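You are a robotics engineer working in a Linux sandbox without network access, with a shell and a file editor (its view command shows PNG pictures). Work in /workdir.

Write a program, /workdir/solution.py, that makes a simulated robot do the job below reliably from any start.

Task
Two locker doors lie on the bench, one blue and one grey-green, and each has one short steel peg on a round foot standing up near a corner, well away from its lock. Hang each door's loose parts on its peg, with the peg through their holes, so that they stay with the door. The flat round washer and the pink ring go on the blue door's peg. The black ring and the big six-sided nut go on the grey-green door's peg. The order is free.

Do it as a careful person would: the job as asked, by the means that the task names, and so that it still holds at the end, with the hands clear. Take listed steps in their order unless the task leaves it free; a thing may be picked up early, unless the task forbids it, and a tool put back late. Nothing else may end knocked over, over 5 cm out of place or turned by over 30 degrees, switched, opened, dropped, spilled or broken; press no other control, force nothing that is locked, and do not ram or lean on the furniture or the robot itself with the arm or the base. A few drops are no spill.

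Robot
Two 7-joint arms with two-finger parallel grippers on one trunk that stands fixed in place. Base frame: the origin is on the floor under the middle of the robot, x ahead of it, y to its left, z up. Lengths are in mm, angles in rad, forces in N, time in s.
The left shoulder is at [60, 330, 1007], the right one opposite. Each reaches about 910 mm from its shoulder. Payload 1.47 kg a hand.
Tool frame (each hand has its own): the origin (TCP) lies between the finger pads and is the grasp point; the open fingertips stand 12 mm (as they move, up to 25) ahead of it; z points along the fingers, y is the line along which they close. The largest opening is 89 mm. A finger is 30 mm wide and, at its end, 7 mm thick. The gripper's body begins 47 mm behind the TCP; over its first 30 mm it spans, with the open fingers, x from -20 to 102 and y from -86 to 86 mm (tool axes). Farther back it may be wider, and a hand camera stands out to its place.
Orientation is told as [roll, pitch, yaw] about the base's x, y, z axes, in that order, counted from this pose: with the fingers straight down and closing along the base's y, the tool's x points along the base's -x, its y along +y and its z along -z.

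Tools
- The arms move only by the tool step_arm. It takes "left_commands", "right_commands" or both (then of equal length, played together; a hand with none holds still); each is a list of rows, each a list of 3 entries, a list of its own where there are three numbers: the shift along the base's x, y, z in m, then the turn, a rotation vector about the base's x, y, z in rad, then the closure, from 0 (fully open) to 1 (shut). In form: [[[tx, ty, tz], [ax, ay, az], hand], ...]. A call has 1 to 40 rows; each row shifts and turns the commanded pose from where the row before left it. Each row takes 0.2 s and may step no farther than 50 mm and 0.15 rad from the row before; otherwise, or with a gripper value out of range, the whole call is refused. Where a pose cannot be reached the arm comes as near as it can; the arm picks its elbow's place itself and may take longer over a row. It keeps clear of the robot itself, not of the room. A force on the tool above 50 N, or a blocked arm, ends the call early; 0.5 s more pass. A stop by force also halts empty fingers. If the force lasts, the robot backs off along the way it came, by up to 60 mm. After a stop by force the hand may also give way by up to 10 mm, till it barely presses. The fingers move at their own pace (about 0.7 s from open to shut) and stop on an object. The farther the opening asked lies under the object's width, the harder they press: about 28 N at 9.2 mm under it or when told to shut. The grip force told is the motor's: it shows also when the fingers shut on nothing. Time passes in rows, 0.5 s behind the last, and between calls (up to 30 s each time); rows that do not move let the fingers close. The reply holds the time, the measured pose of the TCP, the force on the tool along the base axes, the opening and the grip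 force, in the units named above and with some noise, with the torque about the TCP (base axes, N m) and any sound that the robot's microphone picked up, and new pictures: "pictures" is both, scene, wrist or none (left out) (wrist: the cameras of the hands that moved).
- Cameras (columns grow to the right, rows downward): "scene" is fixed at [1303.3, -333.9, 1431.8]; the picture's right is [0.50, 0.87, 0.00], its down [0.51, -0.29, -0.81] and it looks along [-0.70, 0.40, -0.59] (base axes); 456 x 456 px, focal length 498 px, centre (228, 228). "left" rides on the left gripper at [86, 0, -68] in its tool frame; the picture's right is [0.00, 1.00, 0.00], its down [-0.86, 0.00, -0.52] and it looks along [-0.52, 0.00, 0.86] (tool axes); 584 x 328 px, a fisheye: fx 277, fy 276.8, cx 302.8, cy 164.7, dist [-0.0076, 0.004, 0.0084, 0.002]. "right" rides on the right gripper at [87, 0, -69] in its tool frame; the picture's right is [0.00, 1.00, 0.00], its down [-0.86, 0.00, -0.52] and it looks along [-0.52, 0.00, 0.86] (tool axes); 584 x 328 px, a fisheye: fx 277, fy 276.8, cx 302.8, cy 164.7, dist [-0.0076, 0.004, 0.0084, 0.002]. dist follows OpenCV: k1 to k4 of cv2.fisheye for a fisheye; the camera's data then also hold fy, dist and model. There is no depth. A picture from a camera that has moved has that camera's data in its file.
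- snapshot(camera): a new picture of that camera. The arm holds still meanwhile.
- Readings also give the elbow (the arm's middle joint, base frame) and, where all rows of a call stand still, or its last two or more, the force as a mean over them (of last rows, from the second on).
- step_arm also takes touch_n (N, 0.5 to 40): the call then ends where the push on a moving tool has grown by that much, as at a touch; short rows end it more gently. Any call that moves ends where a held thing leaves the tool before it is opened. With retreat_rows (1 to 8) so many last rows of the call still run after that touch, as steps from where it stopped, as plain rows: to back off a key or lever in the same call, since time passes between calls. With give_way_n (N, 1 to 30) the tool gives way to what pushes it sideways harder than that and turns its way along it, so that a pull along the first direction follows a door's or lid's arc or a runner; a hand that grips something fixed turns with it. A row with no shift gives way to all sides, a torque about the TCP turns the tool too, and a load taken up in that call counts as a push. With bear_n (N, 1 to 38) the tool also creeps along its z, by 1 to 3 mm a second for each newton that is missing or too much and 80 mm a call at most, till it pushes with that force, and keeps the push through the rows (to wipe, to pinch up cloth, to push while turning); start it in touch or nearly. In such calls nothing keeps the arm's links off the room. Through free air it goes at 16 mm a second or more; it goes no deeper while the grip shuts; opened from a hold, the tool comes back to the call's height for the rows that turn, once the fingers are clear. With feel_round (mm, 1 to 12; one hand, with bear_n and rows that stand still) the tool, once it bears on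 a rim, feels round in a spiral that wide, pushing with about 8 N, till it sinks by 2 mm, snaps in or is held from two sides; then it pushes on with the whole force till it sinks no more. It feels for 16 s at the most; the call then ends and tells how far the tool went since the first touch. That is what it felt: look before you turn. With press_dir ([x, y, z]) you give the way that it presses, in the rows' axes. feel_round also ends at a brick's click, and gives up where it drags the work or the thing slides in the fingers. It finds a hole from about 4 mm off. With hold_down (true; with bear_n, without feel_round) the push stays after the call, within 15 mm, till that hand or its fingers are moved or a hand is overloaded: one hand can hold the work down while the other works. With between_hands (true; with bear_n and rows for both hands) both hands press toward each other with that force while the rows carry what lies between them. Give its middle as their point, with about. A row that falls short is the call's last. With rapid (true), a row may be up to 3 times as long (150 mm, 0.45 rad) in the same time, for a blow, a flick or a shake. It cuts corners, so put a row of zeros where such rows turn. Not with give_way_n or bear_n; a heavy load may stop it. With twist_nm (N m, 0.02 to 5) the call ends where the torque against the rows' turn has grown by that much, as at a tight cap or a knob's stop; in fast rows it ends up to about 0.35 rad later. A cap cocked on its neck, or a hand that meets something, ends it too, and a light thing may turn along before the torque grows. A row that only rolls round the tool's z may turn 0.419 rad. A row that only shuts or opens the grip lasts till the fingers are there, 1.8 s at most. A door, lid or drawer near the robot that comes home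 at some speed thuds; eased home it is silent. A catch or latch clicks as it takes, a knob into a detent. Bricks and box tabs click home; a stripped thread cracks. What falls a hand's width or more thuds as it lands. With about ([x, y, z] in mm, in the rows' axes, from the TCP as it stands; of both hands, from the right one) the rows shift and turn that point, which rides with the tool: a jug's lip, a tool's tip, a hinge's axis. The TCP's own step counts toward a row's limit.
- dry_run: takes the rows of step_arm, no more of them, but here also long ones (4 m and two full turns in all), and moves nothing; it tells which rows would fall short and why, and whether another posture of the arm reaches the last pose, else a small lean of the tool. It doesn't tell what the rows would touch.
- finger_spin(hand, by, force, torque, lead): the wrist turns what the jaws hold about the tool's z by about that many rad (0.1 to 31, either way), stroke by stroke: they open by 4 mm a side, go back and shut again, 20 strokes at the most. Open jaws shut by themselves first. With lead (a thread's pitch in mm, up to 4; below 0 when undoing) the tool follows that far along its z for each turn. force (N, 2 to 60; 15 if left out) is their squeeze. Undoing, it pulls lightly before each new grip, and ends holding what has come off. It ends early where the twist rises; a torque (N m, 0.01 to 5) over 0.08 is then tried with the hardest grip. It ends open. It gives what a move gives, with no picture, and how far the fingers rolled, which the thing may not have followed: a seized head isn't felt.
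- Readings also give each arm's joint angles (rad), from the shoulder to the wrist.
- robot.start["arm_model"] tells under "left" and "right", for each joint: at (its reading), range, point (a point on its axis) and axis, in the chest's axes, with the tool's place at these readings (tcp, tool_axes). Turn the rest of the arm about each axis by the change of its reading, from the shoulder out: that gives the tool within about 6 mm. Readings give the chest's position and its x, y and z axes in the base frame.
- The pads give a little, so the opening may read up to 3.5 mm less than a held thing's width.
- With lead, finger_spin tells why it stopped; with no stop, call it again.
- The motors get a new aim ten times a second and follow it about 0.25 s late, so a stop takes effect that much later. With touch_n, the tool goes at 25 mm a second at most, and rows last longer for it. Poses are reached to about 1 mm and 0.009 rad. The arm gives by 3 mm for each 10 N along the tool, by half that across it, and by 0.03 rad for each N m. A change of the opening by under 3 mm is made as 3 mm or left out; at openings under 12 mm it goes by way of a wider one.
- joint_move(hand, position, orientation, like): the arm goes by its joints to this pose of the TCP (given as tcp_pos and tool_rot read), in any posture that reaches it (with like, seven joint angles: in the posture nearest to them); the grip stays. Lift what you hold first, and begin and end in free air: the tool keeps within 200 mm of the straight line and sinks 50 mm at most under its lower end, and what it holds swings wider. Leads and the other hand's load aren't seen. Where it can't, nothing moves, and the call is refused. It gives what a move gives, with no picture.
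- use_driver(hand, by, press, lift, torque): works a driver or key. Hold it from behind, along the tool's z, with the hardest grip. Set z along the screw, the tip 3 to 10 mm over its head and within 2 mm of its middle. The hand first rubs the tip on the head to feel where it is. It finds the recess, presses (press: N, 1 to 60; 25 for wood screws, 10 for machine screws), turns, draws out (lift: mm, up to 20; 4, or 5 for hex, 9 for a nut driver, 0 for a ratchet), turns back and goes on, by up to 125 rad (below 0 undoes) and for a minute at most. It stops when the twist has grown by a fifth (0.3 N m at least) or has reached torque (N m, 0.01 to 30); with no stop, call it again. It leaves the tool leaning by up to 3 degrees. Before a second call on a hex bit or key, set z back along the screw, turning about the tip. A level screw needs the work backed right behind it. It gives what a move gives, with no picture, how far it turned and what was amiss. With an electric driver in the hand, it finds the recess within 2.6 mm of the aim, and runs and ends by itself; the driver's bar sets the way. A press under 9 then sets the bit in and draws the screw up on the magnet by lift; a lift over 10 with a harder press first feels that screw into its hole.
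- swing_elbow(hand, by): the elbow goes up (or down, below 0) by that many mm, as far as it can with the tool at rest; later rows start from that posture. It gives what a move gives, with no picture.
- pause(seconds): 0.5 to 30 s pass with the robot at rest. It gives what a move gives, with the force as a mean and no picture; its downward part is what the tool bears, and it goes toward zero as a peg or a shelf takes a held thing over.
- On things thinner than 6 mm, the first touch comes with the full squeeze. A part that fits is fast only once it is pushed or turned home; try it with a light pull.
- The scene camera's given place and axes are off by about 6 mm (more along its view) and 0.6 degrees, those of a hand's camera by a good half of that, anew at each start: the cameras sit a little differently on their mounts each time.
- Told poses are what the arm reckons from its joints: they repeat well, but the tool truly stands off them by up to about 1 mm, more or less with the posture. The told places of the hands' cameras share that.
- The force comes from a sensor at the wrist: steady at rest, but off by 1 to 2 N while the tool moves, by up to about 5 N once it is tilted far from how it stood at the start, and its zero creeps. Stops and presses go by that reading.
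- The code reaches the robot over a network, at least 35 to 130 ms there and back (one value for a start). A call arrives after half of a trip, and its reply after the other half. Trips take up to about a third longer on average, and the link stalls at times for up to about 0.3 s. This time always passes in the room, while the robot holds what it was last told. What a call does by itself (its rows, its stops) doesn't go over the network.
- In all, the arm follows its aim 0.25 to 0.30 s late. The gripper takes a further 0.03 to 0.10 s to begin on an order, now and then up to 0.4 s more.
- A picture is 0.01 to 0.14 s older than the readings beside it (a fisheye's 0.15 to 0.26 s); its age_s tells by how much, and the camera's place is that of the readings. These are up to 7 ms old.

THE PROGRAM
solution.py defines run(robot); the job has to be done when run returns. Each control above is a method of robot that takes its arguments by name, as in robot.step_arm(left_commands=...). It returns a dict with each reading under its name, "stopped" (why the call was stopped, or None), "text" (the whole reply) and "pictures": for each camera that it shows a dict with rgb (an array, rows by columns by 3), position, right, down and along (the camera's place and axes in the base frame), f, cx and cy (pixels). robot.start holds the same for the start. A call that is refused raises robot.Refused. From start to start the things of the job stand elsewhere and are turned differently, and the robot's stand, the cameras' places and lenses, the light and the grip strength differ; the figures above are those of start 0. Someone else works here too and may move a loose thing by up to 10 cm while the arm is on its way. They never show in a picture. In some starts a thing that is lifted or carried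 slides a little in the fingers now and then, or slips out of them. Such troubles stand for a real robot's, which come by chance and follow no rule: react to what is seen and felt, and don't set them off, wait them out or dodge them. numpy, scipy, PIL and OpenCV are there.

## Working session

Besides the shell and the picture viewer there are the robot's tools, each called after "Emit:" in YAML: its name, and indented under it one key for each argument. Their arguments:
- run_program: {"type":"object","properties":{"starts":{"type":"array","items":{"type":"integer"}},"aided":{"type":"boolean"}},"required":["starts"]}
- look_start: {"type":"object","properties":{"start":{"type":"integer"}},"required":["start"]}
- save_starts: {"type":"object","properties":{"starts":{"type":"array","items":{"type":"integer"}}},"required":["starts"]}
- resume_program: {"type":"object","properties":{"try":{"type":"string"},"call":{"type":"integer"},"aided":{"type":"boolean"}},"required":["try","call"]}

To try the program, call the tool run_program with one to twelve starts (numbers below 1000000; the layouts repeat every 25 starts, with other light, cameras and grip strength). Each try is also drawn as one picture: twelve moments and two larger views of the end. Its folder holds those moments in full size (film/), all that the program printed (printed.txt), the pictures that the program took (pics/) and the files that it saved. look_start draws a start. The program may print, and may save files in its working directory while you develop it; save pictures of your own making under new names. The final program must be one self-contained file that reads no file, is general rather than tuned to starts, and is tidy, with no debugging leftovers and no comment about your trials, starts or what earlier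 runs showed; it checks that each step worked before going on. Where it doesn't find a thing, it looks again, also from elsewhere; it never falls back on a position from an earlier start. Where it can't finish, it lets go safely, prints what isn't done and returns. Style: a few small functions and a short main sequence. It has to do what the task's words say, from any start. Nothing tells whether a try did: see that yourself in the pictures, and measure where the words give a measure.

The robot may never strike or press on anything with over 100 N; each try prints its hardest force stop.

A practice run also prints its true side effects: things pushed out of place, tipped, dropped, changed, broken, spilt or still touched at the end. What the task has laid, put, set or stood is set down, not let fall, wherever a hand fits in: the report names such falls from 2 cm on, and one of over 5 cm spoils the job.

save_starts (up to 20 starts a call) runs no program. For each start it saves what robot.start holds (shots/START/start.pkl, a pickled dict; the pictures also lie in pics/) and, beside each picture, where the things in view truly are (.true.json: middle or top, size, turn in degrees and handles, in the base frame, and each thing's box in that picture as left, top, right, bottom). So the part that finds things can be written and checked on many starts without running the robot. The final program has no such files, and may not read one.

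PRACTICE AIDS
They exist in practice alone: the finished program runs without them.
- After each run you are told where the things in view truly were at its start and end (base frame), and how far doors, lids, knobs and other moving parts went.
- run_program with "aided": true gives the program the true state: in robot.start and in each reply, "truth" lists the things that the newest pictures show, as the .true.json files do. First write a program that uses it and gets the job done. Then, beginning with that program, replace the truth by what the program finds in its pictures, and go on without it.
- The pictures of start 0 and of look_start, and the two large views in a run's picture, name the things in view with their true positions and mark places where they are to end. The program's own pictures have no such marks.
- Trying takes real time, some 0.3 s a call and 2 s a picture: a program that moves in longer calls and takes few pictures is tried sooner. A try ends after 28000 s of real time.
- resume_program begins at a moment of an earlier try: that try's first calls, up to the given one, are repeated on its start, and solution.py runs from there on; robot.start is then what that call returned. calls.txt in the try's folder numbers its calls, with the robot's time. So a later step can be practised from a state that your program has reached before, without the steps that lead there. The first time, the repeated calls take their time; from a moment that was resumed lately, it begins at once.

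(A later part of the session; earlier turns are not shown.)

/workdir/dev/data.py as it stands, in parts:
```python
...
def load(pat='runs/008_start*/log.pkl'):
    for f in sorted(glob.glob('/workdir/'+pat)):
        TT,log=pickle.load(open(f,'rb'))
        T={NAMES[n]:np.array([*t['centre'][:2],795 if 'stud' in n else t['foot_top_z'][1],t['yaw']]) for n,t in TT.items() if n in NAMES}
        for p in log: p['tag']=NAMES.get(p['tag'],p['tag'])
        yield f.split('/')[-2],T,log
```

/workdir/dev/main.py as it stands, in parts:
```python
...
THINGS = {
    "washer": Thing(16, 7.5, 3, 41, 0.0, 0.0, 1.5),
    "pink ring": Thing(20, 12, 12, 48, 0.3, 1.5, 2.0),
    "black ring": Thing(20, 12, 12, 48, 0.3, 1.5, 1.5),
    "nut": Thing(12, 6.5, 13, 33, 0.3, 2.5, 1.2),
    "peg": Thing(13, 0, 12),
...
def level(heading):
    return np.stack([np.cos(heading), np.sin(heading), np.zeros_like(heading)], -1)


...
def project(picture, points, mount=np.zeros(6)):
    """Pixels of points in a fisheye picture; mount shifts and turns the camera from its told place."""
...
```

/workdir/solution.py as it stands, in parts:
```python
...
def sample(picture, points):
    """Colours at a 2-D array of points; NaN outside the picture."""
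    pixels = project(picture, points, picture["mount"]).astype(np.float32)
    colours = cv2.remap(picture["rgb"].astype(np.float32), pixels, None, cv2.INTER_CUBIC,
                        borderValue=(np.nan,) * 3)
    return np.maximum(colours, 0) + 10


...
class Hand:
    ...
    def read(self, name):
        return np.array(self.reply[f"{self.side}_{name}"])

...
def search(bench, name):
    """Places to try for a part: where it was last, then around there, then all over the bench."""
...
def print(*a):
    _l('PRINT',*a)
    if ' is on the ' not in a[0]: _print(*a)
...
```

```bash
cd /workdir && cat > dev/show.py <<'E'
import sys,re
# usage: show.py run from_pattern n [all]
L=open(f'runs/{sys.argv[1]}/log.txt').read().split('\n')
a,b=int(sys.argv[2]),int(sys.argv[3])
for i,l in enumerate(L[a:b],a):
    if re.search(r'gap 8[789]',l) and 'STOP' not in l and len(sys.argv)<5: continue
    l=re.sub(r' q \[.*?\]','',l) if len(sys.argv)<5 else l
    l=re.sub(r'STOP stopped in (row \d+) \(\w+ hand\): (the force on the tool changed by as much as was asked)?',r'STOP \1 ',l).replace('; the commanded pose now','|').replace('np.float32','').replace('np.float64','').replace(', ',' ')
    print(i,re.sub(r'\|.*','',l)[:150])
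E
for s in 0 1 3; do grep -n -E 'MOUNT|CALIBRATE ->|PICK|HANG |PRINT T[r]' runs/010_start$s/log.txt | cut -c1-100 | grep -v -- '->.*\]$' | tr '\n' ';'; echo; grep MOUNT runs/010_start$s/log.txt; done; ls -la --time-style=full-iso runs/010_start*/log.txt runs/010_start*/solution.py
```

```text
69:MOUNT left [-2.86, -0.86, -10.65, 0.32, -0.97, 0.56];98:MOUNT right [1.19, -1.95, -0.92, 0.05, 0.88, 1.16];111:PICK washer blue;121:PICK SETBACK the fingers did not get the washer;122:PRINT Trying again: the fingers did not get the washer.;148:PICK washer blue;156:PICK SETBACK the washer is not where it was expected;157:PRINT Trying again: the washer is not where it was expected.;183:PICK washer blue;193:PICK SETBACK the fingers did not get the washer;194:PRINT Trying again: the fingers did not get the washer.;207:PICK washer blue;218:HANG washer [-10.41, -0.19, 23.94] blue;254:PICK pink ring blue;266:HANG pink ring [-4.95, -0.06, 17.73] blue;304:PICK black ring grey-green;316:HANG black ring [-6.43, 0.4, 17.66] grey-green;352:PICK nut grey-green;364:HANG nut [-4.85, -0.18, 17.55] grey-green;365:HANG SETBACK the nut slipped out of the fingers;367:PRINT Trying again: the nut slipped out of the fingers.;380:PICK nut grey-green;392:HANG nut [-3.93, 0.75, 17.52] grey-green;
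MOUNT left [-2.86, -0.86, -10.65, 0.32, -0.97, 0.56]
MOUNT right [1.19, -1.95, -0.92, 0.05, 0.88, 1.16]
69:MOUNT left [-1.23, -1.33, 3.23, 0.73, -0.25, 4.24];98:MOUNT right [-1.11, 0.72, 4.46, -0.77, -2.75, -0.16];111:PICK washer blue;121:PICK SETBACK the fingers did not get the washer;122:PRINT Trying again: the fingers did not get the washer.;135:PICK washer blue;146:HANG washer [-11.53, 0.76, 24.05] blue;184:PICK pink ring blue;196:HANG pink ring [-6.69, -0.8, 17.4] blue;232:PICK black ring grey-green;244:HANG black ring [-7.31, 0.4, 17.57] grey-green;288:PICK nut grey-green;300:HANG nut [-5.04, 0.64, 16.86] grey-green;
MOUNT left [-1.23, -1.33, 3.23, 0.73, -0.25, 4.24]
MOUNT right [-1.11, 0.72, 4.46, -0.77, -2.75, -0.16]
69:MOUNT left [-0.52, -0.99, 1.51, 0.4, -2.43, -1.71];98:MOUNT right [-0.15, -1.6, -0.67, 0.35, -1.92, -4.08];111:PICK washer blue;122:HANG washer [-0.85, -0.14, 23.3] blue;168:PICK pink ring blue;180:HANG pink ring [-6.62, 0.63, 16.79] blue;182:HANG SETBACK the right hand was stopped on its way;184:PRINT Trying again: the right hand was stopped on its way.;212:PICK pink ring blue;224:HANG pink ring [-5.75, -0.61, 17.17] blue;270:PICK black ring grey-green;286:PICK SETBACK there was no room for the fingers beside the black ring;287:PRINT Trying again: there was no room for the fingers beside the black ring.;300:PICK black ring grey-green;312:HANG black ring [-7.43, -0.56, 18.3] grey-green;348:PICK nut grey-green;360:HANG nut [-6.0, -0.09, 16.88] grey-green;397:PICK nut grey-green;409:HANG nut [-0.54, 0.13, 18.91] grey-green;414:HANG SETBACK the nut is not where it was expected;416:PRINT Trying again: the nut is not where it was expected.;433:PICK nut grey-green;445:HANG nut [-2.71, 1.02, 19.67] grey-green;450:HANG SETBACK the nut is not where it was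 expected;452:PRINT Trying again: the nut is not where it was expected.;545:PICK nut grey-green;556:PICK SETBACK the fingers did not get the nut;557:PRINT Trying again: the fingers did not get the nut.;
MOUNT left [-0.52, -0.99, 1.51, 0.4, -2.43, -1.71]
MOUNT right [-0.15, -1.6, -0.67, 0.35, -1.92, -4.08]
-rw-r--r-- 1 agent agent 46588 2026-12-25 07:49:43.240208137 +0000 runs/010_start0/log.txt
-rw-r--r-- 1 agent agent 28571 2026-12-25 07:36:13.902621587 +0000 runs/010_start0/solution.py
-rw-r--r-- 1 agent agent 37430 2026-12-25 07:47:21.873829603 +0000 runs/010_start1/log.txt
-rw-r--r-- 1 agent agent 28571 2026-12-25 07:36:14.029573870 +0000 runs/010_start1/solution.py
-rw-r--r-- 1 agent agent 72164 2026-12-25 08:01:00.462639112 +0000 runs/010_start3/log.txt
-rw-r--r-- 1 agent agent 28571 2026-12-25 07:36:13.838176691 +0000 runs/010_start3/solution.py
```

```bash
cd /workdir && python3 dev/show.py 010_start0 99 243; echo; python3 dev/show.py 010_start1 104 150
```

```text
100 INSPECT washer [721.18 381.11 783.0]
105     see 24 washer 0.83 [722.18 381.36 783.0] d [1.0 0.25 0.0] ERR [0.2 -1.6 0.0] tilt 0
106     see 25 washer 0.91 [722.68 382.11 783.0] d [1.5 1.0 0.0] ERR [0.7 -0.9 0.0] tilt 0
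107     see 24 washer 0.82 [721.8 381.68 781.42] d [-0.25 0.0 0.0] ERR [-0.2 -1.3 -1.6] tilt 0
108     see 25 washer 0.91 [722.3 381.68 781.42] d [0.25 0.0 0.0] ERR [0.3 -1.3 -1.6] tilt 0
109 INSPECT -> Match(score=(0.9073138) place=array([722.07037342 381.67194816 781.51339962]) yaw=(0.0))
110 PICK washer blue
111 PLAN_GRASP washer [754.0 143.46 794.95] []
112 PLAN_GRASP -> [727.04 382.06 805.28 0.08 0.1]
114    126.7 l tcp [726.6 382.5 860.4] rot [-0.0 0.1 -3.06] gap 41.2 F [0.5 0.1 0.0]  
115    135.1 l tcp [726.8 382.6 805.8] rot [-0.0 0.1 -3.06] gap 41.2 F [0.7 0.4 0.0] STOP row 39 
116    136.5 l tcp [726.8 382.6 805.8] rot [-0.0 0.1 -3.06] gap 41.2 F [0.5 0.3 -0.1]  PIC26
117     see 26 washer 0.86 [722.07 380.92 782.03] d [0.0 -0.75 0.0] ERR [0.1 -2.1 -1.0] tilt 0
118    138.0 l tcp [727.2 382.4 808.6] rot [-0.0 0.09 -3.06] gap 0.0 F [-0.6 -0.7 4.8]  
119    139.6 l tcp [727.0 382.6 808.6] rot [-0.0 0.09 -3.06] gap 40.7 F [0.2 0.1 -0.4]  
120 PICK SETBACK the fingers did not get the washer
121 PRINT Trying again: the fingers did not get the washer.
122    140.9 l tcp [727.1 382.5 808.8] rot [-0.0 0.1 -3.06] gap 40.7 F [0.2 0.2 -0.4]  
123    142.3 l tcp [726.5 382.5 854.3] rot [-0.0 0.1 -3.06] gap 40.7 F [0.9 0.3 -0.1]  
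124 INSPECT washer [722.07 381.67 781.51]
129     see 27 washer FAILED around [722.07 381.67 781.51] [723.0 401.0 781.0]
130 INSPECT SETBACK the washer is not where it was expected
135 LIKELY_PLACES washer [783.0 803.0 823.0]
136 LIKELY_PLACES -> [[723.0 401.0 783.0]]
137 INSPECT washer [722.92 401.06 783.0]
142     see 31 washer 0.85 [723.17 400.06 783.0] d [0.25 -1.0 0.0] ERR [0.2 -0.9 0.0] tilt 0
143     see 32 washer 0.91 [723.17 400.81 783.0] d [0.25 -0.25 0.0] ERR [0.2 -0.2 0.0] tilt 0
144     see 31 washer 0.84 [722.76 400.37 781.33] d [0.0 0.0 0.0] ERR [-0.2 -0.6 -1.7] tilt 0
145     see 32 washer 0.91 [722.76 400.37 781.33] d [0.0 0.0 0.0] ERR [-0.2 -0.6 -1.7] tilt 0
146 INSPECT -> Match(score=(0.9065609) place=array([722.7645154  400.36611447 781.33355508]) yaw=(0.0))
147 PICK washer blue
148 PLAN_GRASP washer [754.0 143.46 794.95] []
149 PLAN_GRASP -> [727.73 400.89 805.1 0.11 0.1]
151    162.3 l tcp [728.3 400.4 860.5] rot [0.01 0.1 -3.04] gap 41.2 F [0.7 0.5 -0.4]  
152    170.7 l tcp [727.9 400.9 805.9] rot [0.01 0.1 -3.04] gap 41.2 F [0.3 0.2 -0.1] STOP row 39 
153    172.1 l tcp [727.9 400.9 806.0] rot [0.01 0.1 -3.04] gap 41.2 F [0.1 0.4 -0.5]  PIC33
154     see 33 washer FAILED around [722.76 400.37 782.13] [790.0 392.0 781.0]
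155 PICK SETBACK the washer is not where it was expected
156 PRINT Trying again: the washer is not where it was expected.
157    173.4 l tcp [727.9 400.9 806.0] rot [0.01 0.1 -3.04] gap 41.2 F [0.1 0.3 -0.5]  
158    174.8 l tcp [727.7 401.6 856.6] rot [0.01 0.1 -3.04] gap 41.2 F [0.5 0.4 -0.7]  
159 INSPECT washer [722.76 400.37 781.33]
164     see 34 washer FAILED around [722.76 400.37 781.33] [790.0 392.0 781.0]
165 INSPECT SETBACK the washer is not where it was expected
170 LIKELY_PLACES washer [783.0 803.0 823.0]
171 LIKELY_PLACES -> [[791.0 392.0 783.0]]
172 INSPECT washer [790.6 391.72 783.0]
177     see 38 washer 0.83 [790.85 390.47 783.0] d [0.25 -1.25 0.0] ERR [0.9 -1.5 0.0] tilt 0
178     see 39 washer 0.92 [790.85 391.72 783.0] d [0.25 0.0 0.0] ERR [0.9 -0.3 0.0] tilt 0
179     see 38 washer 0.81 [790.17 391.0 780.24] d [0.0 0.0 0.0] ERR [0.2 -1.0 -2.8] tilt 0
180     see 39 washer 0.91 [790.17 391.0 780.24] d [0.0 0.0 0.0] ERR [0.2 -1.0 -2.8] tilt 0
181 INSPECT -> Match(score=(0.90856147) place=array([790.17410785 390.99714615 780.23535389]) yaw=(0.0))
182 PICK washer blue
183 PLAN_GRASP washer [754.0 143.46 794.95]
184 PLAN_GRASP -> [796.34 391.51 804.59 0.08 0.15]
186    193.8 l tcp [796.7 391.4 859.5] rot [0.0 0.15 -3.06] gap 41.2 F [0.0 0.5 -0.6]  
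187    201.8 l tcp [796.8 391.6 806.4] rot [0.0 0.15 -3.06] gap 41.2 F [0.0 0.4 0.0] STOP row 37 
188    203.3 l tcp [796.9 391.7 806.4] rot [0.0 0.15 -3.06] gap 41.2 F [0.0 0.2 -0.4]  PIC40
189     see 40 washer 0.88 [790.42 390.75 782.04] d [0.25 -0.25 0.0] ERR [0.4 -1.3 -1.0] tilt 0
190    204.6 l tcp [797.2 390.8 809.3] rot [0.0 0.15 -3.06] gap 0.0 F [-0.1 -1.0 3.7]  
191    206.2 l tcp [796.8 390.9 809.2] rot [0.0 0.15 -3.06] gap 40.7 F [0.0 0.2 -0.2]  
192 PICK SETBACK the fingers did not get the washer
193 PRINT Trying again: the fingers did not get the washer.
194    207.4 l tcp [797.0 390.9 809.4] rot [0.0 0.15 -3.06] gap 40.7 F [0.2 0.2 -0.4]  
195    208.9 l tcp [797.2 391.9 854.9] rot [0.0 0.15 -3.06] gap 40.7 F [0.3 0.2 -0.4]  
196 INSPECT washer [790.17 391.0 780.24]
201     see 41 washer 0.81 [790.92 401.75 780.24] d [0.75 10.75 0.0] ERR [-0.1 -1.3 -2.8] tilt 0
202     see 42 washer 0.9 [791.17 401.5 780.24] d [1.0 10.5 0.0] ERR [0.2 -1.5 -2.8] tilt 0
203     see 41 washer 0.82 [791.19 401.6 780.82] d [0.0 0.0 0.0] ERR [0.2 -1.4 -2.2] tilt 0
204     see 42 washer 0.9 [791.19 401.6 780.82] d [0.0 0.0 0.0] ERR [0.2 -1.4 -2.2] tilt 0
205 INSPECT -> Match(score=(0.90433633) place=array([791.19230709 401.60151652 780.81551638]) yaw=(0.0))
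206 PICK washer blue
207 PLAN_GRASP washer [754.0 143.46 794.95]
208 PLAN_GRASP -> [797.35 402.2 805.17 0.1 0.15]
210    218.9 l tcp [797.3 401.5 860.2] rot [-0.0 0.15 -3.05] gap 41.2 F [0.1 0.4 -0.6]  
211    227.1 l tcp [797.7 402.0 806.6] rot [-0.0 0.15 -3.05] gap 41.2 F [0.1 0.5 0.0] STOP row 38 
212    228.5 l tcp [797.7 402.0 806.6] rot [-0.0 0.15 -3.05] gap 41.2 F [0.1 0.4 -0.3]  PIC43
213     see 43 washer 0.88 [791.19 401.1 782.24] d [0.0 -0.5 0.0] ERR [0.2 -1.9 -0.8] tilt 0
214    229.8 l tcp [797.8 401.5 807.5] rot [-0.0 0.15 -3.05] gap 30.9 F [0.8 -0.4 1.7]  
215    231.2 l tcp [796.9 402.3 856.1] rot [-0.0 0.15 -3.04] gap 30.9 F [-0.1 0.1 -1.2]  
216 PICK -> [-10.41 -0.19 23.94]
217 HANG washer [-10.41 -0.19 23.94] blue
218    234.8 l tcp [704.7 155.6 856.3] rot [0.0 0.15 2.88] gap 30.9 F [-0.4 0.5 -0.8]  
219    236.2 l tcp [704.8 155.3 856.7] rot [0.0 0.15 2.88] gap 30.9 F [0.2 0.1 -0.7]  PIC44
220     see 44 peg 0.92 [754.0 143.21 795.0] d [0.0 -0.25 0.0] ERR [0.0 -1.8 0.0] tilt 0
221     see 44 washer 0.65 [697.58 155.36 831.47] d [-0.75 -1.75 0.0] ERR [-0.4 -1.6 -0.5] tilt 1
222    237.7 l tcp [761.3 144.0 856.5] rot [0.01 0.15 2.88] gap 30.9 F [0.4 0.4 -1.0]  
223    239.1 l tcp [761.0 143.9 856.4] rot [0.0 0.15 2.88] gap 30.9 F [0.2 0.2 -0.8]  PIC45
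224     see 45 washer 0.73 [754.28 143.71 831.17] d [-0.25 -2.0 0.0] ERR [-0.7 -2.3 -0.8] tilt 1
225    240.4 l tcp [760.9 142.9 843.0] rot [0.0 0.15 2.88] gap 30.9 F [0.0 0.7 -0.3]  
226    244.3 l tcp [761.3 142.7 822.6] rot [0.0 0.15 2.88] gap 30.9 F [-0.1 0.5 -0.1] STOP row 17 
227    245.8 l tcp [761.3 142.7 822.6] rot [0.0 0.15 2.88] gap 30.9 F [-0.2 0.5 -0.6]  PIC46
228     see 46 washer 0.66 [754.33 142.76 797.37] d [-0.5 -1.75 0.0] ERR [-0.7 -2.2 -0.6] tilt 1
229     see 46 washer 0.66 [754.83 142.51 798.0] d [0.5 -0.25 0.0] ERR [-0.2 -2.5 0.0] tilt 1
230    246.9 l tcp [761.3 142.8 822.5] rot [0.0 0.15 2.88] gap 40.3 F [-0.2 0.4 -0.7]  
231    248.1 l tcp [761.4 143.7 857.2] rot [0.0 0.15 2.88] gap 40.3 F [-0.1 0.0 -1.2]  
232 HANG -> [754.0 143.21 798.0]
233 INSPECT washer [754.0 143.21 798.0]
238     see 47 washer 0.77 [754.75 143.21 798.0] d [0.75 0.0 0.0] ERR [-0.2 -1.8 0.0] tilt 0
239     see 48 washer 0.68 [754.75 142.96 798.0] d [0.75 -0.25 0.0] ERR [-0.2 -2.0 0.0] tilt 0
240     see 47 washer 0.77 [754.88 143.06 798.52] d [0.0 0.0 0.0] ERR [-0.1 -1.9 0.5] tilt 0
241     see 48 washer 0.68 [754.88 143.06 798.52] d [0.0 0.0 0.0] ERR [-0.1 -1.9 0.5] tilt 0
242 INSPECT -> Match(score=(0.7734424) place=array([754.87501393 143.05557982 798.5180858 ]) yaw=(0.0))

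105     see 24 washer 0.91 [816.68 435.26 783.0] d [1.25 -0.5 0.0] ERR [-0.3 -3.7 0.0] tilt 0
106     see 25 washer 0.93 [816.68 437.51 783.0] d [1.25 1.75 0.0] ERR [-0.3 -1.5 0.0] tilt 0
107     see 24 washer 0.9 [815.3 436.23 778.33] d [-0.25 0.0 0.0] ERR [-1.7 -2.8 -4.7] tilt 0
108     see 25 washer 0.91 [815.8 436.23 778.33] d [0.25 0.0 0.0] ERR [-1.2 -2.8 -4.7] tilt 0
109 INSPECT -> Match(score=(0.9120103) place=array([815.58311826 436.22128522 778.46673805]) yaw=(0.0))
110 PICK washer blue
111 PLAN_GRASP washer [719.22 107.69 794.77]
112 PLAN_GRASP -> [821.03 436.99 803.79 0.14 0.25]
114    134.9 l tcp [821.1 437.4 858.5] rot [-0.0 0.25 -3.0] gap 40.5 F [-0.5 0.0 0.2]  
115    142.7 l tcp [821.1 437.0 807.0] rot [-0.0 0.25 -3.0] gap 40.5 F [-0.2 0.3 0.7] STOP row 36 
116    144.1 l tcp [821.1 437.0 807.0] rot [-0.0 0.25 -3.0] gap 40.5 F [-0.4 0.3 0.5]  PIC26
117     see 26 washer 0.89 [816.58 436.47 781.68] d [1.0 0.25 0.0] ERR [-0.4 -2.5 -1.3] tilt 0
118    145.1 l tcp [821.4 438.0 809.8] rot [-0.0 0.25 -3.0] gap 0.0 F [-0.9 1.0 4.3]  
119    146.7 l tcp [821.0 437.8 809.7] rot [-0.0 0.25 -3.0] gap 40.9 F [-0.3 0.0 0.3]  
120 PICK SETBACK the fingers did not get the washer
121 PRINT Trying again: the fingers did not get the washer.
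122    147.9 l tcp [821.1 438.0 809.9] rot [-0.0 0.25 -3.0] gap 40.9 F [-0.2 0.1 0.0]  
123    149.2 l tcp [821.1 437.3 855.4] rot [-0.0 0.25 -3.0] gap 40.9 F [-0.1 0.1 0.2]  
124 INSPECT washer [815.58 436.22 778.47]
129     see 27 washer 0.89 [819.83 422.22 778.47] d [4.25 -14.0 0.0] ERR [-1.2 -1.8 -4.5] tilt 0
130     see 28 washer 0.91 [820.08 420.72 778.47] d [4.5 -15.5 0.0] ERR [-0.9 -3.3 -4.5] tilt 0
131     see 27 washer 0.91 [820.67 421.82 781.56] d [0.0 0.0 0.0] ERR [-0.3 -2.2 -1.4] tilt 0
132     see 28 washer 0.93 [820.67 422.07 781.56] d [0.0 0.25 0.0] ERR [-0.3 -1.9 -1.4] tilt 0
133 INSPECT -> Match(score=(0.92741275) place=array([820.54968433 421.88458808 781.05482539]) yaw=(0.0))
134 PICK washer blue
135 PLAN_GRASP washer [719.22 107.69 794.77]
136 PLAN_GRASP -> [825.15 422.44 806.75 0.12 0.3]
138    160.2 l tcp [824.1 422.7 860.8] rot [0.0 0.3 -3.02] gap 41.2 F [-0.4 -0.2 0.1]  
139    168.5 l tcp [824.7 423.1 807.4] rot [0.0 0.3 -3.02] gap 41.2 F [-0.7 0.1 1.0] STOP row 38 
140    169.9 l tcp [824.9 423.0 807.4] rot [0.0 0.3 -3.02] gap 41.2 F [-0.5 0.0 0.4]  PIC29
141     see 29 washer 0.87 [820.55 421.38 781.7] d [0.0 -0.5 0.0] ERR [-0.5 -2.6 -1.3] tilt 0
142    170.9 l tcp [824.2 422.6 808.1] rot [0.0 0.3 -3.02] gap 30.8 F [-0.4 0.2 2.4]  
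143    172.3 l tcp [824.5 422.6 858.4] rot [0.0 0.3 -3.02] gap 30.8 F [-0.1 0.0 0.0]  
144 PICK -> [-11.53 0.76 24.05]
145 HANG washer [-11.53 0.76 24.05] blue
146    176.3 l tcp [668.6 125.8 856.1] rot [-0.0 0.3 2.82] gap 30.8 F [0.0 0.2 0.7]  
147    177.7 l tcp [668.3 125.2 856.1] rot [-0.0 0.3 2.82] gap 30.8 F [-0.4 -0.1 0.5]  PIC30
148     see 30 peg 0.87 [719.22 107.44 795.0] d [0.0 -0.25 0.0] ERR [-0.8 -2.6 0.0] tilt 0
149     see 30 washer 0.7 [664.43 124.04 829.71] d [0.0 -1.75 0.0] ERR [-1.6 -2.0 -1.3] tilt 1
```

```bash
cd /workdir && python3 dev/show.py 010_start3 258 460
```

```text
259 INSPECT black ring [927.14 -219.07 792.0]
264     see 51 black ring 0.74 [928.64 -218.32 792.0] d [1.5 0.75 0.0] ERR [-0.4 -0.3 0.0] tilt 0
265     see 52 black ring 0.8 [928.89 -217.82 792.0] d [1.75 1.25 0.0] ERR [-0.1 0.2 0.0] tilt 0
266     see 51 black ring 0.74 [928.57 -218.06 790.99] d [-0.25 0.0 0.0] ERR [-0.4 -0.1 -1.0] tilt 0
267     see 52 black ring 0.8 [928.82 -217.81 790.99] d [0.0 0.25 0.0] ERR [-0.2 0.2 -1.0] tilt 0
268 INSPECT -> Match(score=(0.7982935) place=array([ 928.71797374 -217.93104554  790.51748649]) yaw=(0.0))
269 PICK black ring grey-green
270 PLAN_GRASP black ring [619.85 -416.45 795.17]
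271 PLAN_GRASP -> [920.22 -218.17 806.55 0.03 0.85]
273    288.7 r tcp [920.2 -217.7 861.1] rot [0.0 0.85 -3.11] gap 48.0 F [0.3 0.5 -1.3]  
274    295.0 r tcp [920.5 -217.7 822.3] rot [0.0 0.85 -3.11] gap 48.0 F [0.7 1.1 -0.4] STOP row 29 
275    296.4 r tcp [920.5 -217.6 822.3] rot [0.0 0.85 -3.11] gap 48.0 F [0.1 0.9 -0.8]  PIC53
276     see 53 black ring 0.81 [928.97 -218.43 790.52] d [0.25 -0.5 0.0] ERR [-0.0 -0.4 -1.5] tilt 0
277    297.8 r tcp [920.1 -217.8 857.4] rot [0.0 0.85 -3.11] gap 48.0 F [0.3 1.1 -1.2]  
278 DRAG black ring [928.72 -217.93 790.52]
279    298.6 r tcp [920.8 -218.2 862.5] rot [0.0 0.8 -3.02] gap 48.0 F [0.6 1.3 -1.3]  
280    299.8 r tcp [920.9 -218.7 862.4] rot [0.0 0.8 -3.02] gap 0.0 F [0.5 1.0 -1.0]  
281    307.8 r tcp [921.1 -219.2 808.6] rot [0.0 0.8 -3.02] gap 0.0 F [0.8 0.8 0.5]  
282    310.2 r tcp [921.4 -245.2 807.6] rot [0.0 0.8 -3.02] gap 0.0 F [1.1 1.6 1.9]  
283    311.6 r tcp [921.0 -244.8 856.9] rot [0.0 0.8 -3.02] gap 0.0 F [0.3 0.5 -1.1]  
284 DRAG -> [928.72 -242.93 790.52]
285 PICK SETBACK there was no room for the fingers beside the black ring
286 PRINT Trying again: there was no room for the fingers beside the black ring.
287    312.8 r tcp [921.1 -244.4 856.6] rot [0.0 0.8 -3.02] gap 0.0 F [0.5 0.7 -0.9]  
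288    313.7 r tcp [920.9 -244.3 866.2] rot [0.0 0.8 -3.02] gap 0.0 F [0.7 1.1 -1.1]  
289 INSPECT black ring [928.72 -242.93 790.52]
294     see 54 black ring 0.77 [926.72 -243.43 790.52] d [-2.0 -0.5 0.0] ERR [-0.3 0.6 -1.5] tilt 0
295     see 55 black ring 0.8 [926.72 -244.18 790.52] d [-2.0 -1.25 0.0] ERR [-0.3 -0.2 -1.5] tilt 0
296     see 54 black ring 0.78 [926.66 -243.8 792.1] d [0.0 0.0 0.0] ERR [-0.3 0.2 0.1] tilt 0
297     see 55 black ring 0.81 [926.41 -243.8 792.1] d [-0.25 0.0 0.0] ERR [-0.6 0.2 0.1] tilt 0
298 INSPECT -> Match(score=(0.80525565) place=array([ 926.5400531  -243.80120694  792.0532652 ]) yaw=(0.0))
299 PICK black ring grey-green
300 PLAN_GRASP black ring [619.85 -416.45 795.17]
301 PLAN_GRASP -> [917.57 -249.93 806.4 0.6 1.0]
303    323.5 r tcp [917.9 -250.8 861.8] rot [0.0 1.0 -2.54] gap 48.0 F [1.0 1.1 -0.5]  
304    332.1 r tcp [918.0 -250.2 804.5] rot [-0.0 1.0 -2.55] gap 48.0 F [0.8 1.0 -0.3] STOP row 40 
305    333.5 r tcp [918.0 -250.1 804.6] rot [-0.0 1.0 -2.54] gap 48.0 F [1.0 0.9 -1.0]  PIC56
306     see 56 black ring 0.81 [926.79 -243.55 790.15] d [0.25 0.25 0.0] ERR [-0.2 0.4 -1.8] tilt 0
307    334.5 r tcp [917.4 -249.9 805.3] rot [-0.0 1.0 -2.54] gap 48.0 F [0.9 1.1 -0.8]  
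308    336.1 r tcp [917.7 -250.4 806.3] rot [0.0 1.0 -2.54] gap 40.4 F [1.2 1.3 -0.5]  
309    337.5 r tcp [917.4 -250.4 854.8] rot [0.0 1.0 -2.54] gap 40.4 F [1.0 1.2 -0.8]  
310 PICK -> [-7.43 -0.56 18.3]
311 HANG black ring [-7.43 -0.56 18.3] grey-green
312    342.1 r tcp [551.2 -406.7 857.7] rot [-0.01 1.0 2.98] gap 35.6 F [0.7 1.4 -1.2]  
313    343.5 r tcp [551.6 -406.4 857.6] rot [-0.01 1.0 2.98] gap 35.6 F [0.5 1.2 -1.3]  PIC57
314     see 57 peg 0.84 [620.1 -416.2 795.0] d [0.25 0.25 0.0] ERR [0.1 0.8 0.0] tilt 0
315     see 57 black ring 0.61 [558.14 -406.71 841.42] d [-4.75 0.75 0.0] ERR [0.1 1.3 -1.6] tilt 5
316    345.2 r tcp [613.7 -416.0 857.7] rot [-0.01 1.0 2.98] gap 35.6 F [0.2 1.4 -1.6]  
317    346.6 r tcp [613.5 -415.9 857.9] rot [-0.01 1.0 2.98] gap 35.6 F [0.1 1.5 -1.5]  PIC58
318     see 58 black ring 0.64 [620.04 -415.96 841.72] d [-4.75 1.0 0.0] ERR [0.0 1.0 -2.3] tilt 5
319    347.8 r tcp [614.2 -416.4 843.0] rot [-0.01 1.0 2.98] gap 35.6 F [0.5 1.5 -1.0]  
320    351.4 r tcp [613.3 -416.0 823.9] rot [-0.01 1.0 2.98] gap 35.6 F [0.6 1.2 -1.0] STOP row 15 
321    352.8 r tcp [613.3 -415.9 823.9] rot [-0.01 1.0 2.98] gap 35.6 F [0.6 1.0 -1.1]  PIC59
322     see 59 black ring 0.58 [619.34 -415.96 807.72] d [-5.25 1.0 0.0] ERR [0.3 1.0 -2.3] tilt 5
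323     see 59 black ring 0.57 [619.09 -416.71 807.0] d [-0.25 -0.75 0.0] ERR [0.1 0.3 -3.0] tilt 5
324    353.9 r tcp [614.1 -416.7 824.0] rot [-0.01 1.0 2.98] gap 47.6 F [0.4 1.4 -1.3]  
325    355.1 r tcp [613.1 -416.0 855.5] rot [-0.01 1.0 2.98] gap 47.6 F [0.4 1.5 -1.3]  
326 HANG -> [620.1 -416.2 807.0]
327 INSPECT black ring [620.1 -416.2 807.0]
332     see 60 black ring 0.84 [620.1 -416.2 807.0] d [0.0 0.0 0.0] ERR [0.1 0.8 0.0] tilt 0
333     see 61 black ring 0.8 [620.1 -416.2 807.0] d [0.0 0.0 0.0] ERR [0.1 0.8 0.0] tilt 0
334     see 60 black ring 0.84 [620.1 -416.2 807.0] d [0.0 0.0 0.0] ERR [0.1 0.8 0.0] tilt 0
335     see 61 black ring 0.8 [620.1 -416.2 807.0] d [0.0 0.0 0.0] ERR [0.1 0.8 0.0] tilt 0
336 INSPECT -> Match(score=(0.8439497) place=array([ 620.10086264 -416.20420374  807.        ]) yaw=(0.0))
337 INSPECT nut [500.26 -286.78 793.0]
342     see 62 nut 0.88 [500.26 -284.53 793.0] d [0.0 2.25 0.0] ERR [0.3 0.5 0.0] tilt 0
343     see 63 nut 0.87 [500.26 -284.78 793.0] d [0.0 2.0 0.0] ERR [0.3 0.2 0.0] tilt 0
344     see 62 nut 0.88 [500.4 -284.65 793.53] d [0.0 0.0 0.0] ERR [0.4 0.4 0.5] tilt 0
345     see 63 nut 0.87 [500.4 -284.65 793.53] d [0.0 0.0 0.0] ERR [0.4 0.4 0.5] tilt 0
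346 INSPECT -> Match(score=(0.8772173) place=array([ 500.40249073 -284.64717366  793.5307598 ]) yaw=(0.6544984694978735))
347 PICK nut grey-green
348 PLAN_GRASP nut [619.85 -416.45 795.17]
349 PLAN_GRASP -> [499.56 -284.76 809.23 0.13 0.3]
351    369.3 r tcp [500.2 -285.0 864.8] rot [0.0 0.3 -3.01] gap 33.2 F [0.0 0.1 -0.9]  
352    377.9 r tcp [500.0 -284.4 807.5] rot [0.0 0.3 -3.01] gap 33.2 F [0.4 0.0 0.2] STOP row 40 
353    379.3 r tcp [500.0 -284.5 807.5] rot [0.0 0.3 -3.01] gap 33.2 F [-0.1 0.1 -0.1]  PIC64
354     see 64 nut 0.73 [498.9 -284.65 791.8] d [-1.5 0.0 0.0] ERR [-1.1 0.4 -1.2] tilt 0
355    380.3 r tcp [499.6 -284.6 809.5] rot [0.0 0.3 -3.01] gap 33.2 F [0.4 0.4 -0.6]  
356    381.5 r tcp [499.7 -284.6 809.7] rot [0.0 0.3 -3.01] gap 24.0 F [0.4 0.8 -0.2]  
357    382.9 r tcp [499.6 -285.1 858.7] rot [0.0 0.3 -3.01] gap 24.0 F [0.4 0.0 -1.1]  
358 PICK -> [-6.0 -0.09 16.88]
359 HANG nut [-6.0 -0.09 16.88] grey-green
360    384.9 r tcp [563.3 -407.5 858.7] rot [0.0 0.31 2.99] gap 24.0 F [0.3 0.6 -0.9]  
361    386.3 r tcp [563.2 -407.3 859.0] rot [0.0 0.31 2.99] gap 24.0 F [0.2 0.6 -0.9]  PIC65
362     see 65 black ring 0.79 [620.1 -415.95 807.0] d [0.25 0.5 0.0] ERR [0.1 1.0 0.0] tilt 0
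363     see 65 nut 0.64 [562.63 -406.91 841.09] d [0.0 0.25 0.0] ERR [-0.4 1.1 -0.9] tilt 1
364    387.9 r tcp [621.0 -416.7 858.5] rot [-0.0 0.3 2.99] gap 24.0 F [0.1 0.0 -0.4]  
365    389.3 r tcp [620.6 -416.3 858.3] rot [0.0 0.31 2.99] gap 24.0 F [-0.2 0.4 -0.6]  PIC66
366     see 66 nut 0.69 [620.23 -415.62 840.4] d [0.25 0.5 0.0] ERR [0.2 1.4 -1.6] tilt 1
367    390.7 r tcp [620.0 -417.0 846.4] rot [0.0 0.31 2.99] gap 24.0 F [0.2 0.7 -0.7]  
368    393.1 r tcp [620.5 -417.0 836.4] rot [0.0 0.31 2.99] gap 24.0 F [0.1 0.4 -0.2] STOP row 9 
369    394.5 r tcp [620.5 -417.0 836.4] rot [0.0 0.31 2.99] gap 24.0 F [0.0 0.4 -0.4]  PIC67
370     see 67 nut 0.79 [620.13 -416.32 818.5] d [0.25 0.5 0.0] ERR [-0.9 1.7 -1.5] tilt 1
371     see 67 nut 0.75 [620.88 -416.57 820.0] d [0.75 -0.25 0.0] ERR [-0.1 1.4 0.0] tilt 1
372    395.9 r tcp [620.5 -417.0 836.4] rot [0.0 0.31 2.99] gap 33.2 F [0.0 0.3 -0.5]  
373    396.9 r tcp [620.3 -417.1 859.1] rot [0.0 0.31 2.99] gap 33.2 F [0.0 0.4 -0.8]  
374 HANG -> [619.85 -416.45 820.0]
375 INSPECT nut [619.85 -416.45 820.0]
380     see 68 nut 0.63 [616.6 -416.7 820.0] d [-3.25 -0.25 0.0] ERR [-2.4 0.3 -2.0] tilt 22
381     see 69 nut 0.63 [616.6 -416.2 820.0] d [-3.25 0.25 0.0] ERR [-2.4 0.8 -2.0] tilt 22
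382     see 68 nut 0.63 [616.31 -416.41 818.93] d [0.0 0.0 0.0] ERR [-2.7 0.6 -3.1] tilt 22
383     see 69 nut 0.64 [616.31 -416.41 818.93] d [0.0 0.0 0.0] ERR [-2.7 0.6 -3.1] tilt 22
384 INSPECT -> Match(score=(0.64329433) place=array([ 616.30843906 -416.40970888  818.93100672]) yaw=(0.2617993877991494))
385 PRINT The nut does not sit right on its peg.
386 INSPECT nut [619.85 -416.45 820.0]
391     see 70 nut 0.66 [616.6 -416.7 820.0] d [-3.25 -0.25 0.0] ERR [-2.4 0.3 -2.0] tilt 22
392     see 71 nut 0.59 [620.6 -415.95 820.0] d [0.75 0.5 0.0] ERR [1.6 1.0 -2.0] tilt 22
393     see 70 nut 0.62 [615.81 -415.83 817.16] d [-2.0 0.5 0.0] ERR [-3.2 1.2 -4.8] tilt 22
394     see 71 nut 0.63 [616.56 -416.58 817.16] d [-1.25 -0.25 0.0] ERR [-2.4 0.4 -4.8] tilt 22
395 INSPECT -> Match(score=(0.6319317) place=array([ 616.56067004 -416.28536196  818.53783813]) yaw=(0.30543261909900765))
396 PICK nut grey-green
397 PLAN_GRASP nut [619.85 -416.45 795.17]
398 PLAN_GRASP -> [615.73 -416.1 834.24 -0.22 0.3]
400    413.1 r tcp [615.4 -416.3 888.9] rot [0.0 0.3 2.92] gap 32.8 F [-0.3 0.5 -0.3]  
401    421.5 r tcp [616.0 -416.3 833.7] rot [0.01 0.3 2.92] gap 33.2 F [0.0 0.7 0.2] STOP row 40 
402    422.9 r tcp [616.2 -416.3 833.8] rot [0.0 0.3 2.92] gap 33.2 F [0.2 0.5 -0.4]  PIC72
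403     see 72 nut 0.57 [620.81 -417.04 818.0] d [4.25 -0.75 0.0] ERR [1.8 1.0 -5.0] tilt 22
404    423.9 r tcp [615.5 -415.6 835.8] rot [0.0 0.3 2.92] gap 32.8 F [0.2 0.3 -0.3]  
405    424.9 r tcp [615.8 -415.7 836.2] rot [0.0 0.31 2.92] gap 24.0 F [0.1 -0.2 0.3]  
406    425.9 r tcp [615.9 -416.0 859.0] rot [0.0 0.3 2.92] gap 24.0 F [0.1 0.6 -0.3]  
407 PICK -> [-0.54 0.13 18.91]
408 HANG nut [-0.54 0.13 18.91] grey-green
409    427.2 r tcp [557.4 -406.6 859.5] rot [-0.0 0.3 2.99] gap 24.0 F [0.3 0.3 -0.7]  
410    428.6 r tcp [557.3 -406.7 859.0] rot [-0.0 0.3 2.99] gap 24.0 F [0.1 0.3 -0.8]  PIC73
411     see 73 black ring 0.69 [615.35 -416.95 807.0] d [-4.5 -0.5 0.0] ERR [0.4 1.0 -9.0] tilt 25
412     see 73 nut FAILED around [562.27 -407.51 840.76] [560.0 -407.0 834.0]
413 HANG SETBACK the nut is not where it was expected
414    430.1 r tcp [557.3 -406.7 859.0] rot [-0.0 0.3 2.99] gap 24.0 F [0.0 0.4 -0.7]  
415 PRINT Trying again: the nut is not where it was expected.
416    431.3 r tcp [557.3 -406.7 859.0] rot [-0.0 0.3 2.99] gap 24.0 F [0.1 0.4 -0.7]  
417    432.1 r tcp [557.1 -406.4 869.0] rot [-0.0 0.3 2.99] gap 24.0 F [0.3 0.0 -0.4]  
418    433.4 r tcp [616.2 -415.4 868.9] rot [0.0 0.3 2.92] gap 24.0 F [-0.4 -0.1 -0.5]  
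419    438.5 r tcp [616.1 -415.5 840.7] rot [0.0 0.3 2.92] gap 24.0 F [-0.2 0.3 0.3] STOP row 23 
420    439.5 r tcp [616.0 -415.5 840.7] rot [0.0 0.3 2.92] gap 34.4 F [-0.1 0.3 -0.6]  
421    440.5 r tcp [616.2 -416.0 858.9] rot [0.0 0.3 2.92] gap 34.4 F [0.1 0.1 -0.5]  
422 INSPECT nut [616.56 -416.29 818.54]
427     see 74 nut 0.77 [615.56 -414.79 818.54] d [-1.0 1.5 0.0] ERR [-1.4 1.2 -5.5] tilt 13
428     see 75 nut 0.75 [615.31 -414.79 818.54] d [-1.25 1.5 0.0] ERR [-1.7 1.2 -5.5] tilt 13
429     see 74 nut 0.77 [615.71 -414.78 818.62] d [0.25 0.0 0.0] ERR [-1.3 1.2 -5.4] tilt 13
430     see 75 nut 0.74 [615.21 -414.53 818.62] d [-0.25 0.25 0.0] ERR [-1.8 1.5 -5.4] tilt 13
431 INSPECT -> Match(score=(0.7715621) place=array([ 615.3668327  -414.62499572  818.25958328]) yaw=(0.2617993877991494))
432 PICK nut grey-green
433 PLAN_GRASP nut [619.85 -416.45 795.17]
434 PLAN_GRASP -> [614.55 -414.4 833.96 -0.26 0.3]
436    449.1 r tcp [615.0 -414.6 888.9] rot [-0.0 0.3 2.88] gap 32.4 F [0.3 0.1 -0.7]  
437    458.0 r tcp [614.4 -414.8 829.7] rot [0.0 0.3 2.88] gap 32.4 F [0.1 0.0 0.2] STOP row 40 
438    459.4 r tcp [614.5 -414.8 829.8] rot [-0.0 0.3 2.88] gap 32.4 F [0.0 0.0 0.0]  PIC76
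439     see 76 nut 0.49 [617.87 -416.87 814.0] d [2.5 -2.25 0.0] ERR [2.9 0.1 -11.0] tilt 19
440    460.5 r tcp [614.3 -414.8 831.8] rot [-0.0 0.3 2.88] gap 32.4 F [0.1 -0.1 -0.5]  
441    461.5 r tcp [615.0 -415.1 833.6] rot [-0.0 0.3 2.88] gap 24.0 F [-0.9 0.1 2.1]  
442    462.5 r tcp [614.3 -414.7 857.2] rot [-0.0 0.3 2.88] gap 24.0 F [0.3 0.3 -0.7]  
443 PICK -> [-2.71 1.02 19.67]
444 HANG nut [-2.71 1.02 19.67] grey-green
445    463.7 r tcp [559.5 -405.8 861.0] rot [0.0 0.3 2.98] gap 24.0 F [0.0 0.3 -0.7]  
446    465.2 r tcp [559.9 -405.8 860.7] rot [0.0 0.3 2.98] gap 24.0 F [0.1 0.2 -0.6]  PIC77
447     see 77 black ring 0.79 [613.35 -414.2 807.0] d [-6.5 2.25 0.0] ERR [0.4 0.8 -6.0] tilt 18
448     see 77 nut FAILED around [562.93 -407.31 841.1] [556.0 -406.0 840.0]
449 HANG SETBACK the nut is not where it was expected
450    466.6 r tcp [559.9 -405.9 860.8] rot [0.0 0.3 2.98] gap 24.0 F [0.2 0.2 -0.7]  
451 PRINT Trying again: the nut is not where it was expected.
452    467.8 r tcp [559.9 -405.9 860.7] rot [0.0 0.3 2.98] gap 24.0 F [0.2 0.3 -0.6]  
453    468.6 r tcp [559.3 -405.7 870.2] rot [0.0 0.3 2.98] gap 24.0 F [-0.1 0.2 -1.1]  
454    469.8 r tcp [615.4 -415.7 870.4] rot [0.0 0.3 2.88] gap 24.0 F [0.4 0.0 -0.8]  
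455    475.6 r tcp [615.8 -415.8 835.0] rot [0.0 0.3 2.88] gap 24.0 F [-0.1 -0.4 0.2] STOP row 26 
456    476.6 r tcp [615.8 -415.8 835.0] rot [0.0 0.3 2.88] gap 34.0 F [0.1 -0.5 -0.5]  
457    477.6 r tcp [615.6 -415.7 858.2] rot [0.0 0.3 2.88] gap 34.0 F [0.1 0.4 -0.8]  
458 INSPECT nut [615.37 -414.62 818.26]
```

View /workdir/runs/010_start1/film.png

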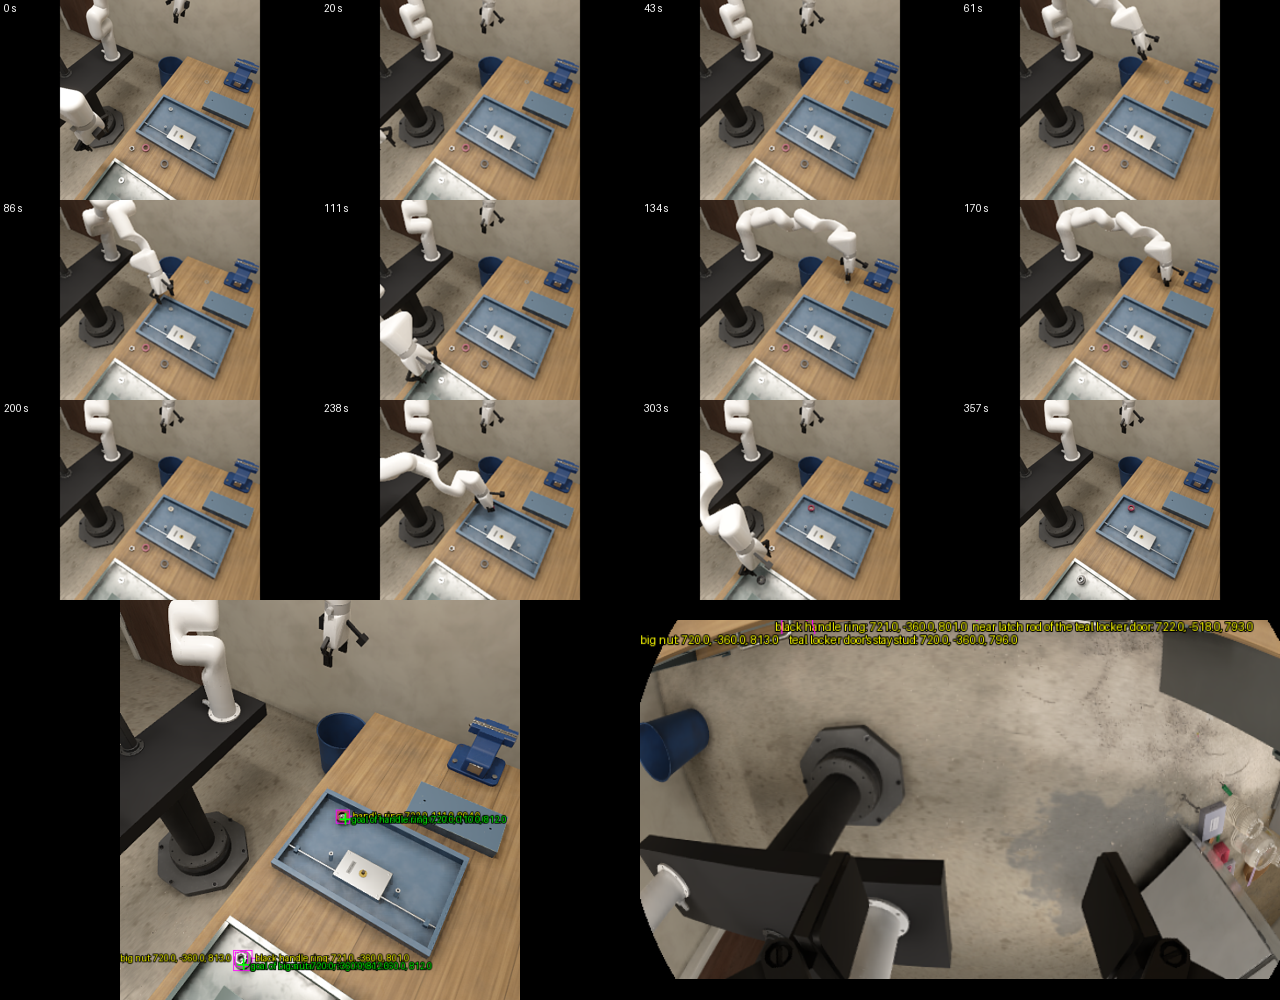

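```bash
cd /workdir && ls runs/010_start1/film; cat > dev/crop.py <<'E'
import sys,pickle; sys.path.insert(0,'dev')
import main as M, numpy as np, cv2
from PIL import Image
def tile(p,size=260,raw=False):
    fits=p.get('fits',[])
    name,around,m=fits[-1] if fits else (None,p['tcp']+p['axes']@[0,0,20],None)
    c=M.project(p,np.array(around),p['mount']); r=max(30,int(277*34/np.linalg.norm(p['position']-around)))
    k=size/(2*r); A=np.array([[k,0,size/2-k*c[0]],[0,k,size/2-k*c[1]]])
    im=cv2.warpAffine(np.ascontiguousarray(p['rgb']),A,(size,size),flags=cv2.INTER_CUBIC)
    im=(255*(im/255.)**.7).astype(np.uint8)
    if m and not raw:
        t=M.THINGS[name]; a=np.arange(12)*np.pi/6+m['yaw']
        for rr in (t.radius,t.hole):
            for q in M.project(p,m['place']+rr*M.level(a[::2] if name=='nut' else a),p['mount']): cv2.circle(im,tuple(np.int32(A@[*q,1])),1,(0,255,0),-1)
    cv2.putText(im,f"{p['n']} {name} {m['score']:.2f}" if m else f"{p['n']} {name} -",(3,12),0,.42,(255,255,0),1)
    return im
if __name__=='__main__':
    T=[]
    for a in sys.argv[1:]:
        r,ns=a.split(':'); P=pickle.load(open(f'runs/{r}/log.pkl','rb'))
        T+=[tile(P[int(n)]) for n in ns.split(',')]
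    w=min(6,len(T)); T+=[T[0]*0]*(-len(T)%w)
    Image.fromarray(np.vstack([np.hstack(T[i:i+w]) for i in range(0,len(T),w)])).save('/tmp/a.png')
E
python3 dev/crop.py 010_start3:57,59,60,65,66,67,68,69,72,73,74,76 010_start0:26,27,43,44,46,47
```

```text
00_0s.png
01_20s.png
02_43s.png
03_61s.png
04_86s.png
05_111s.png
06_134s.png
07_170s.png
08_200s.png
09_238s.png
10_303s.png
11_357s.png
```

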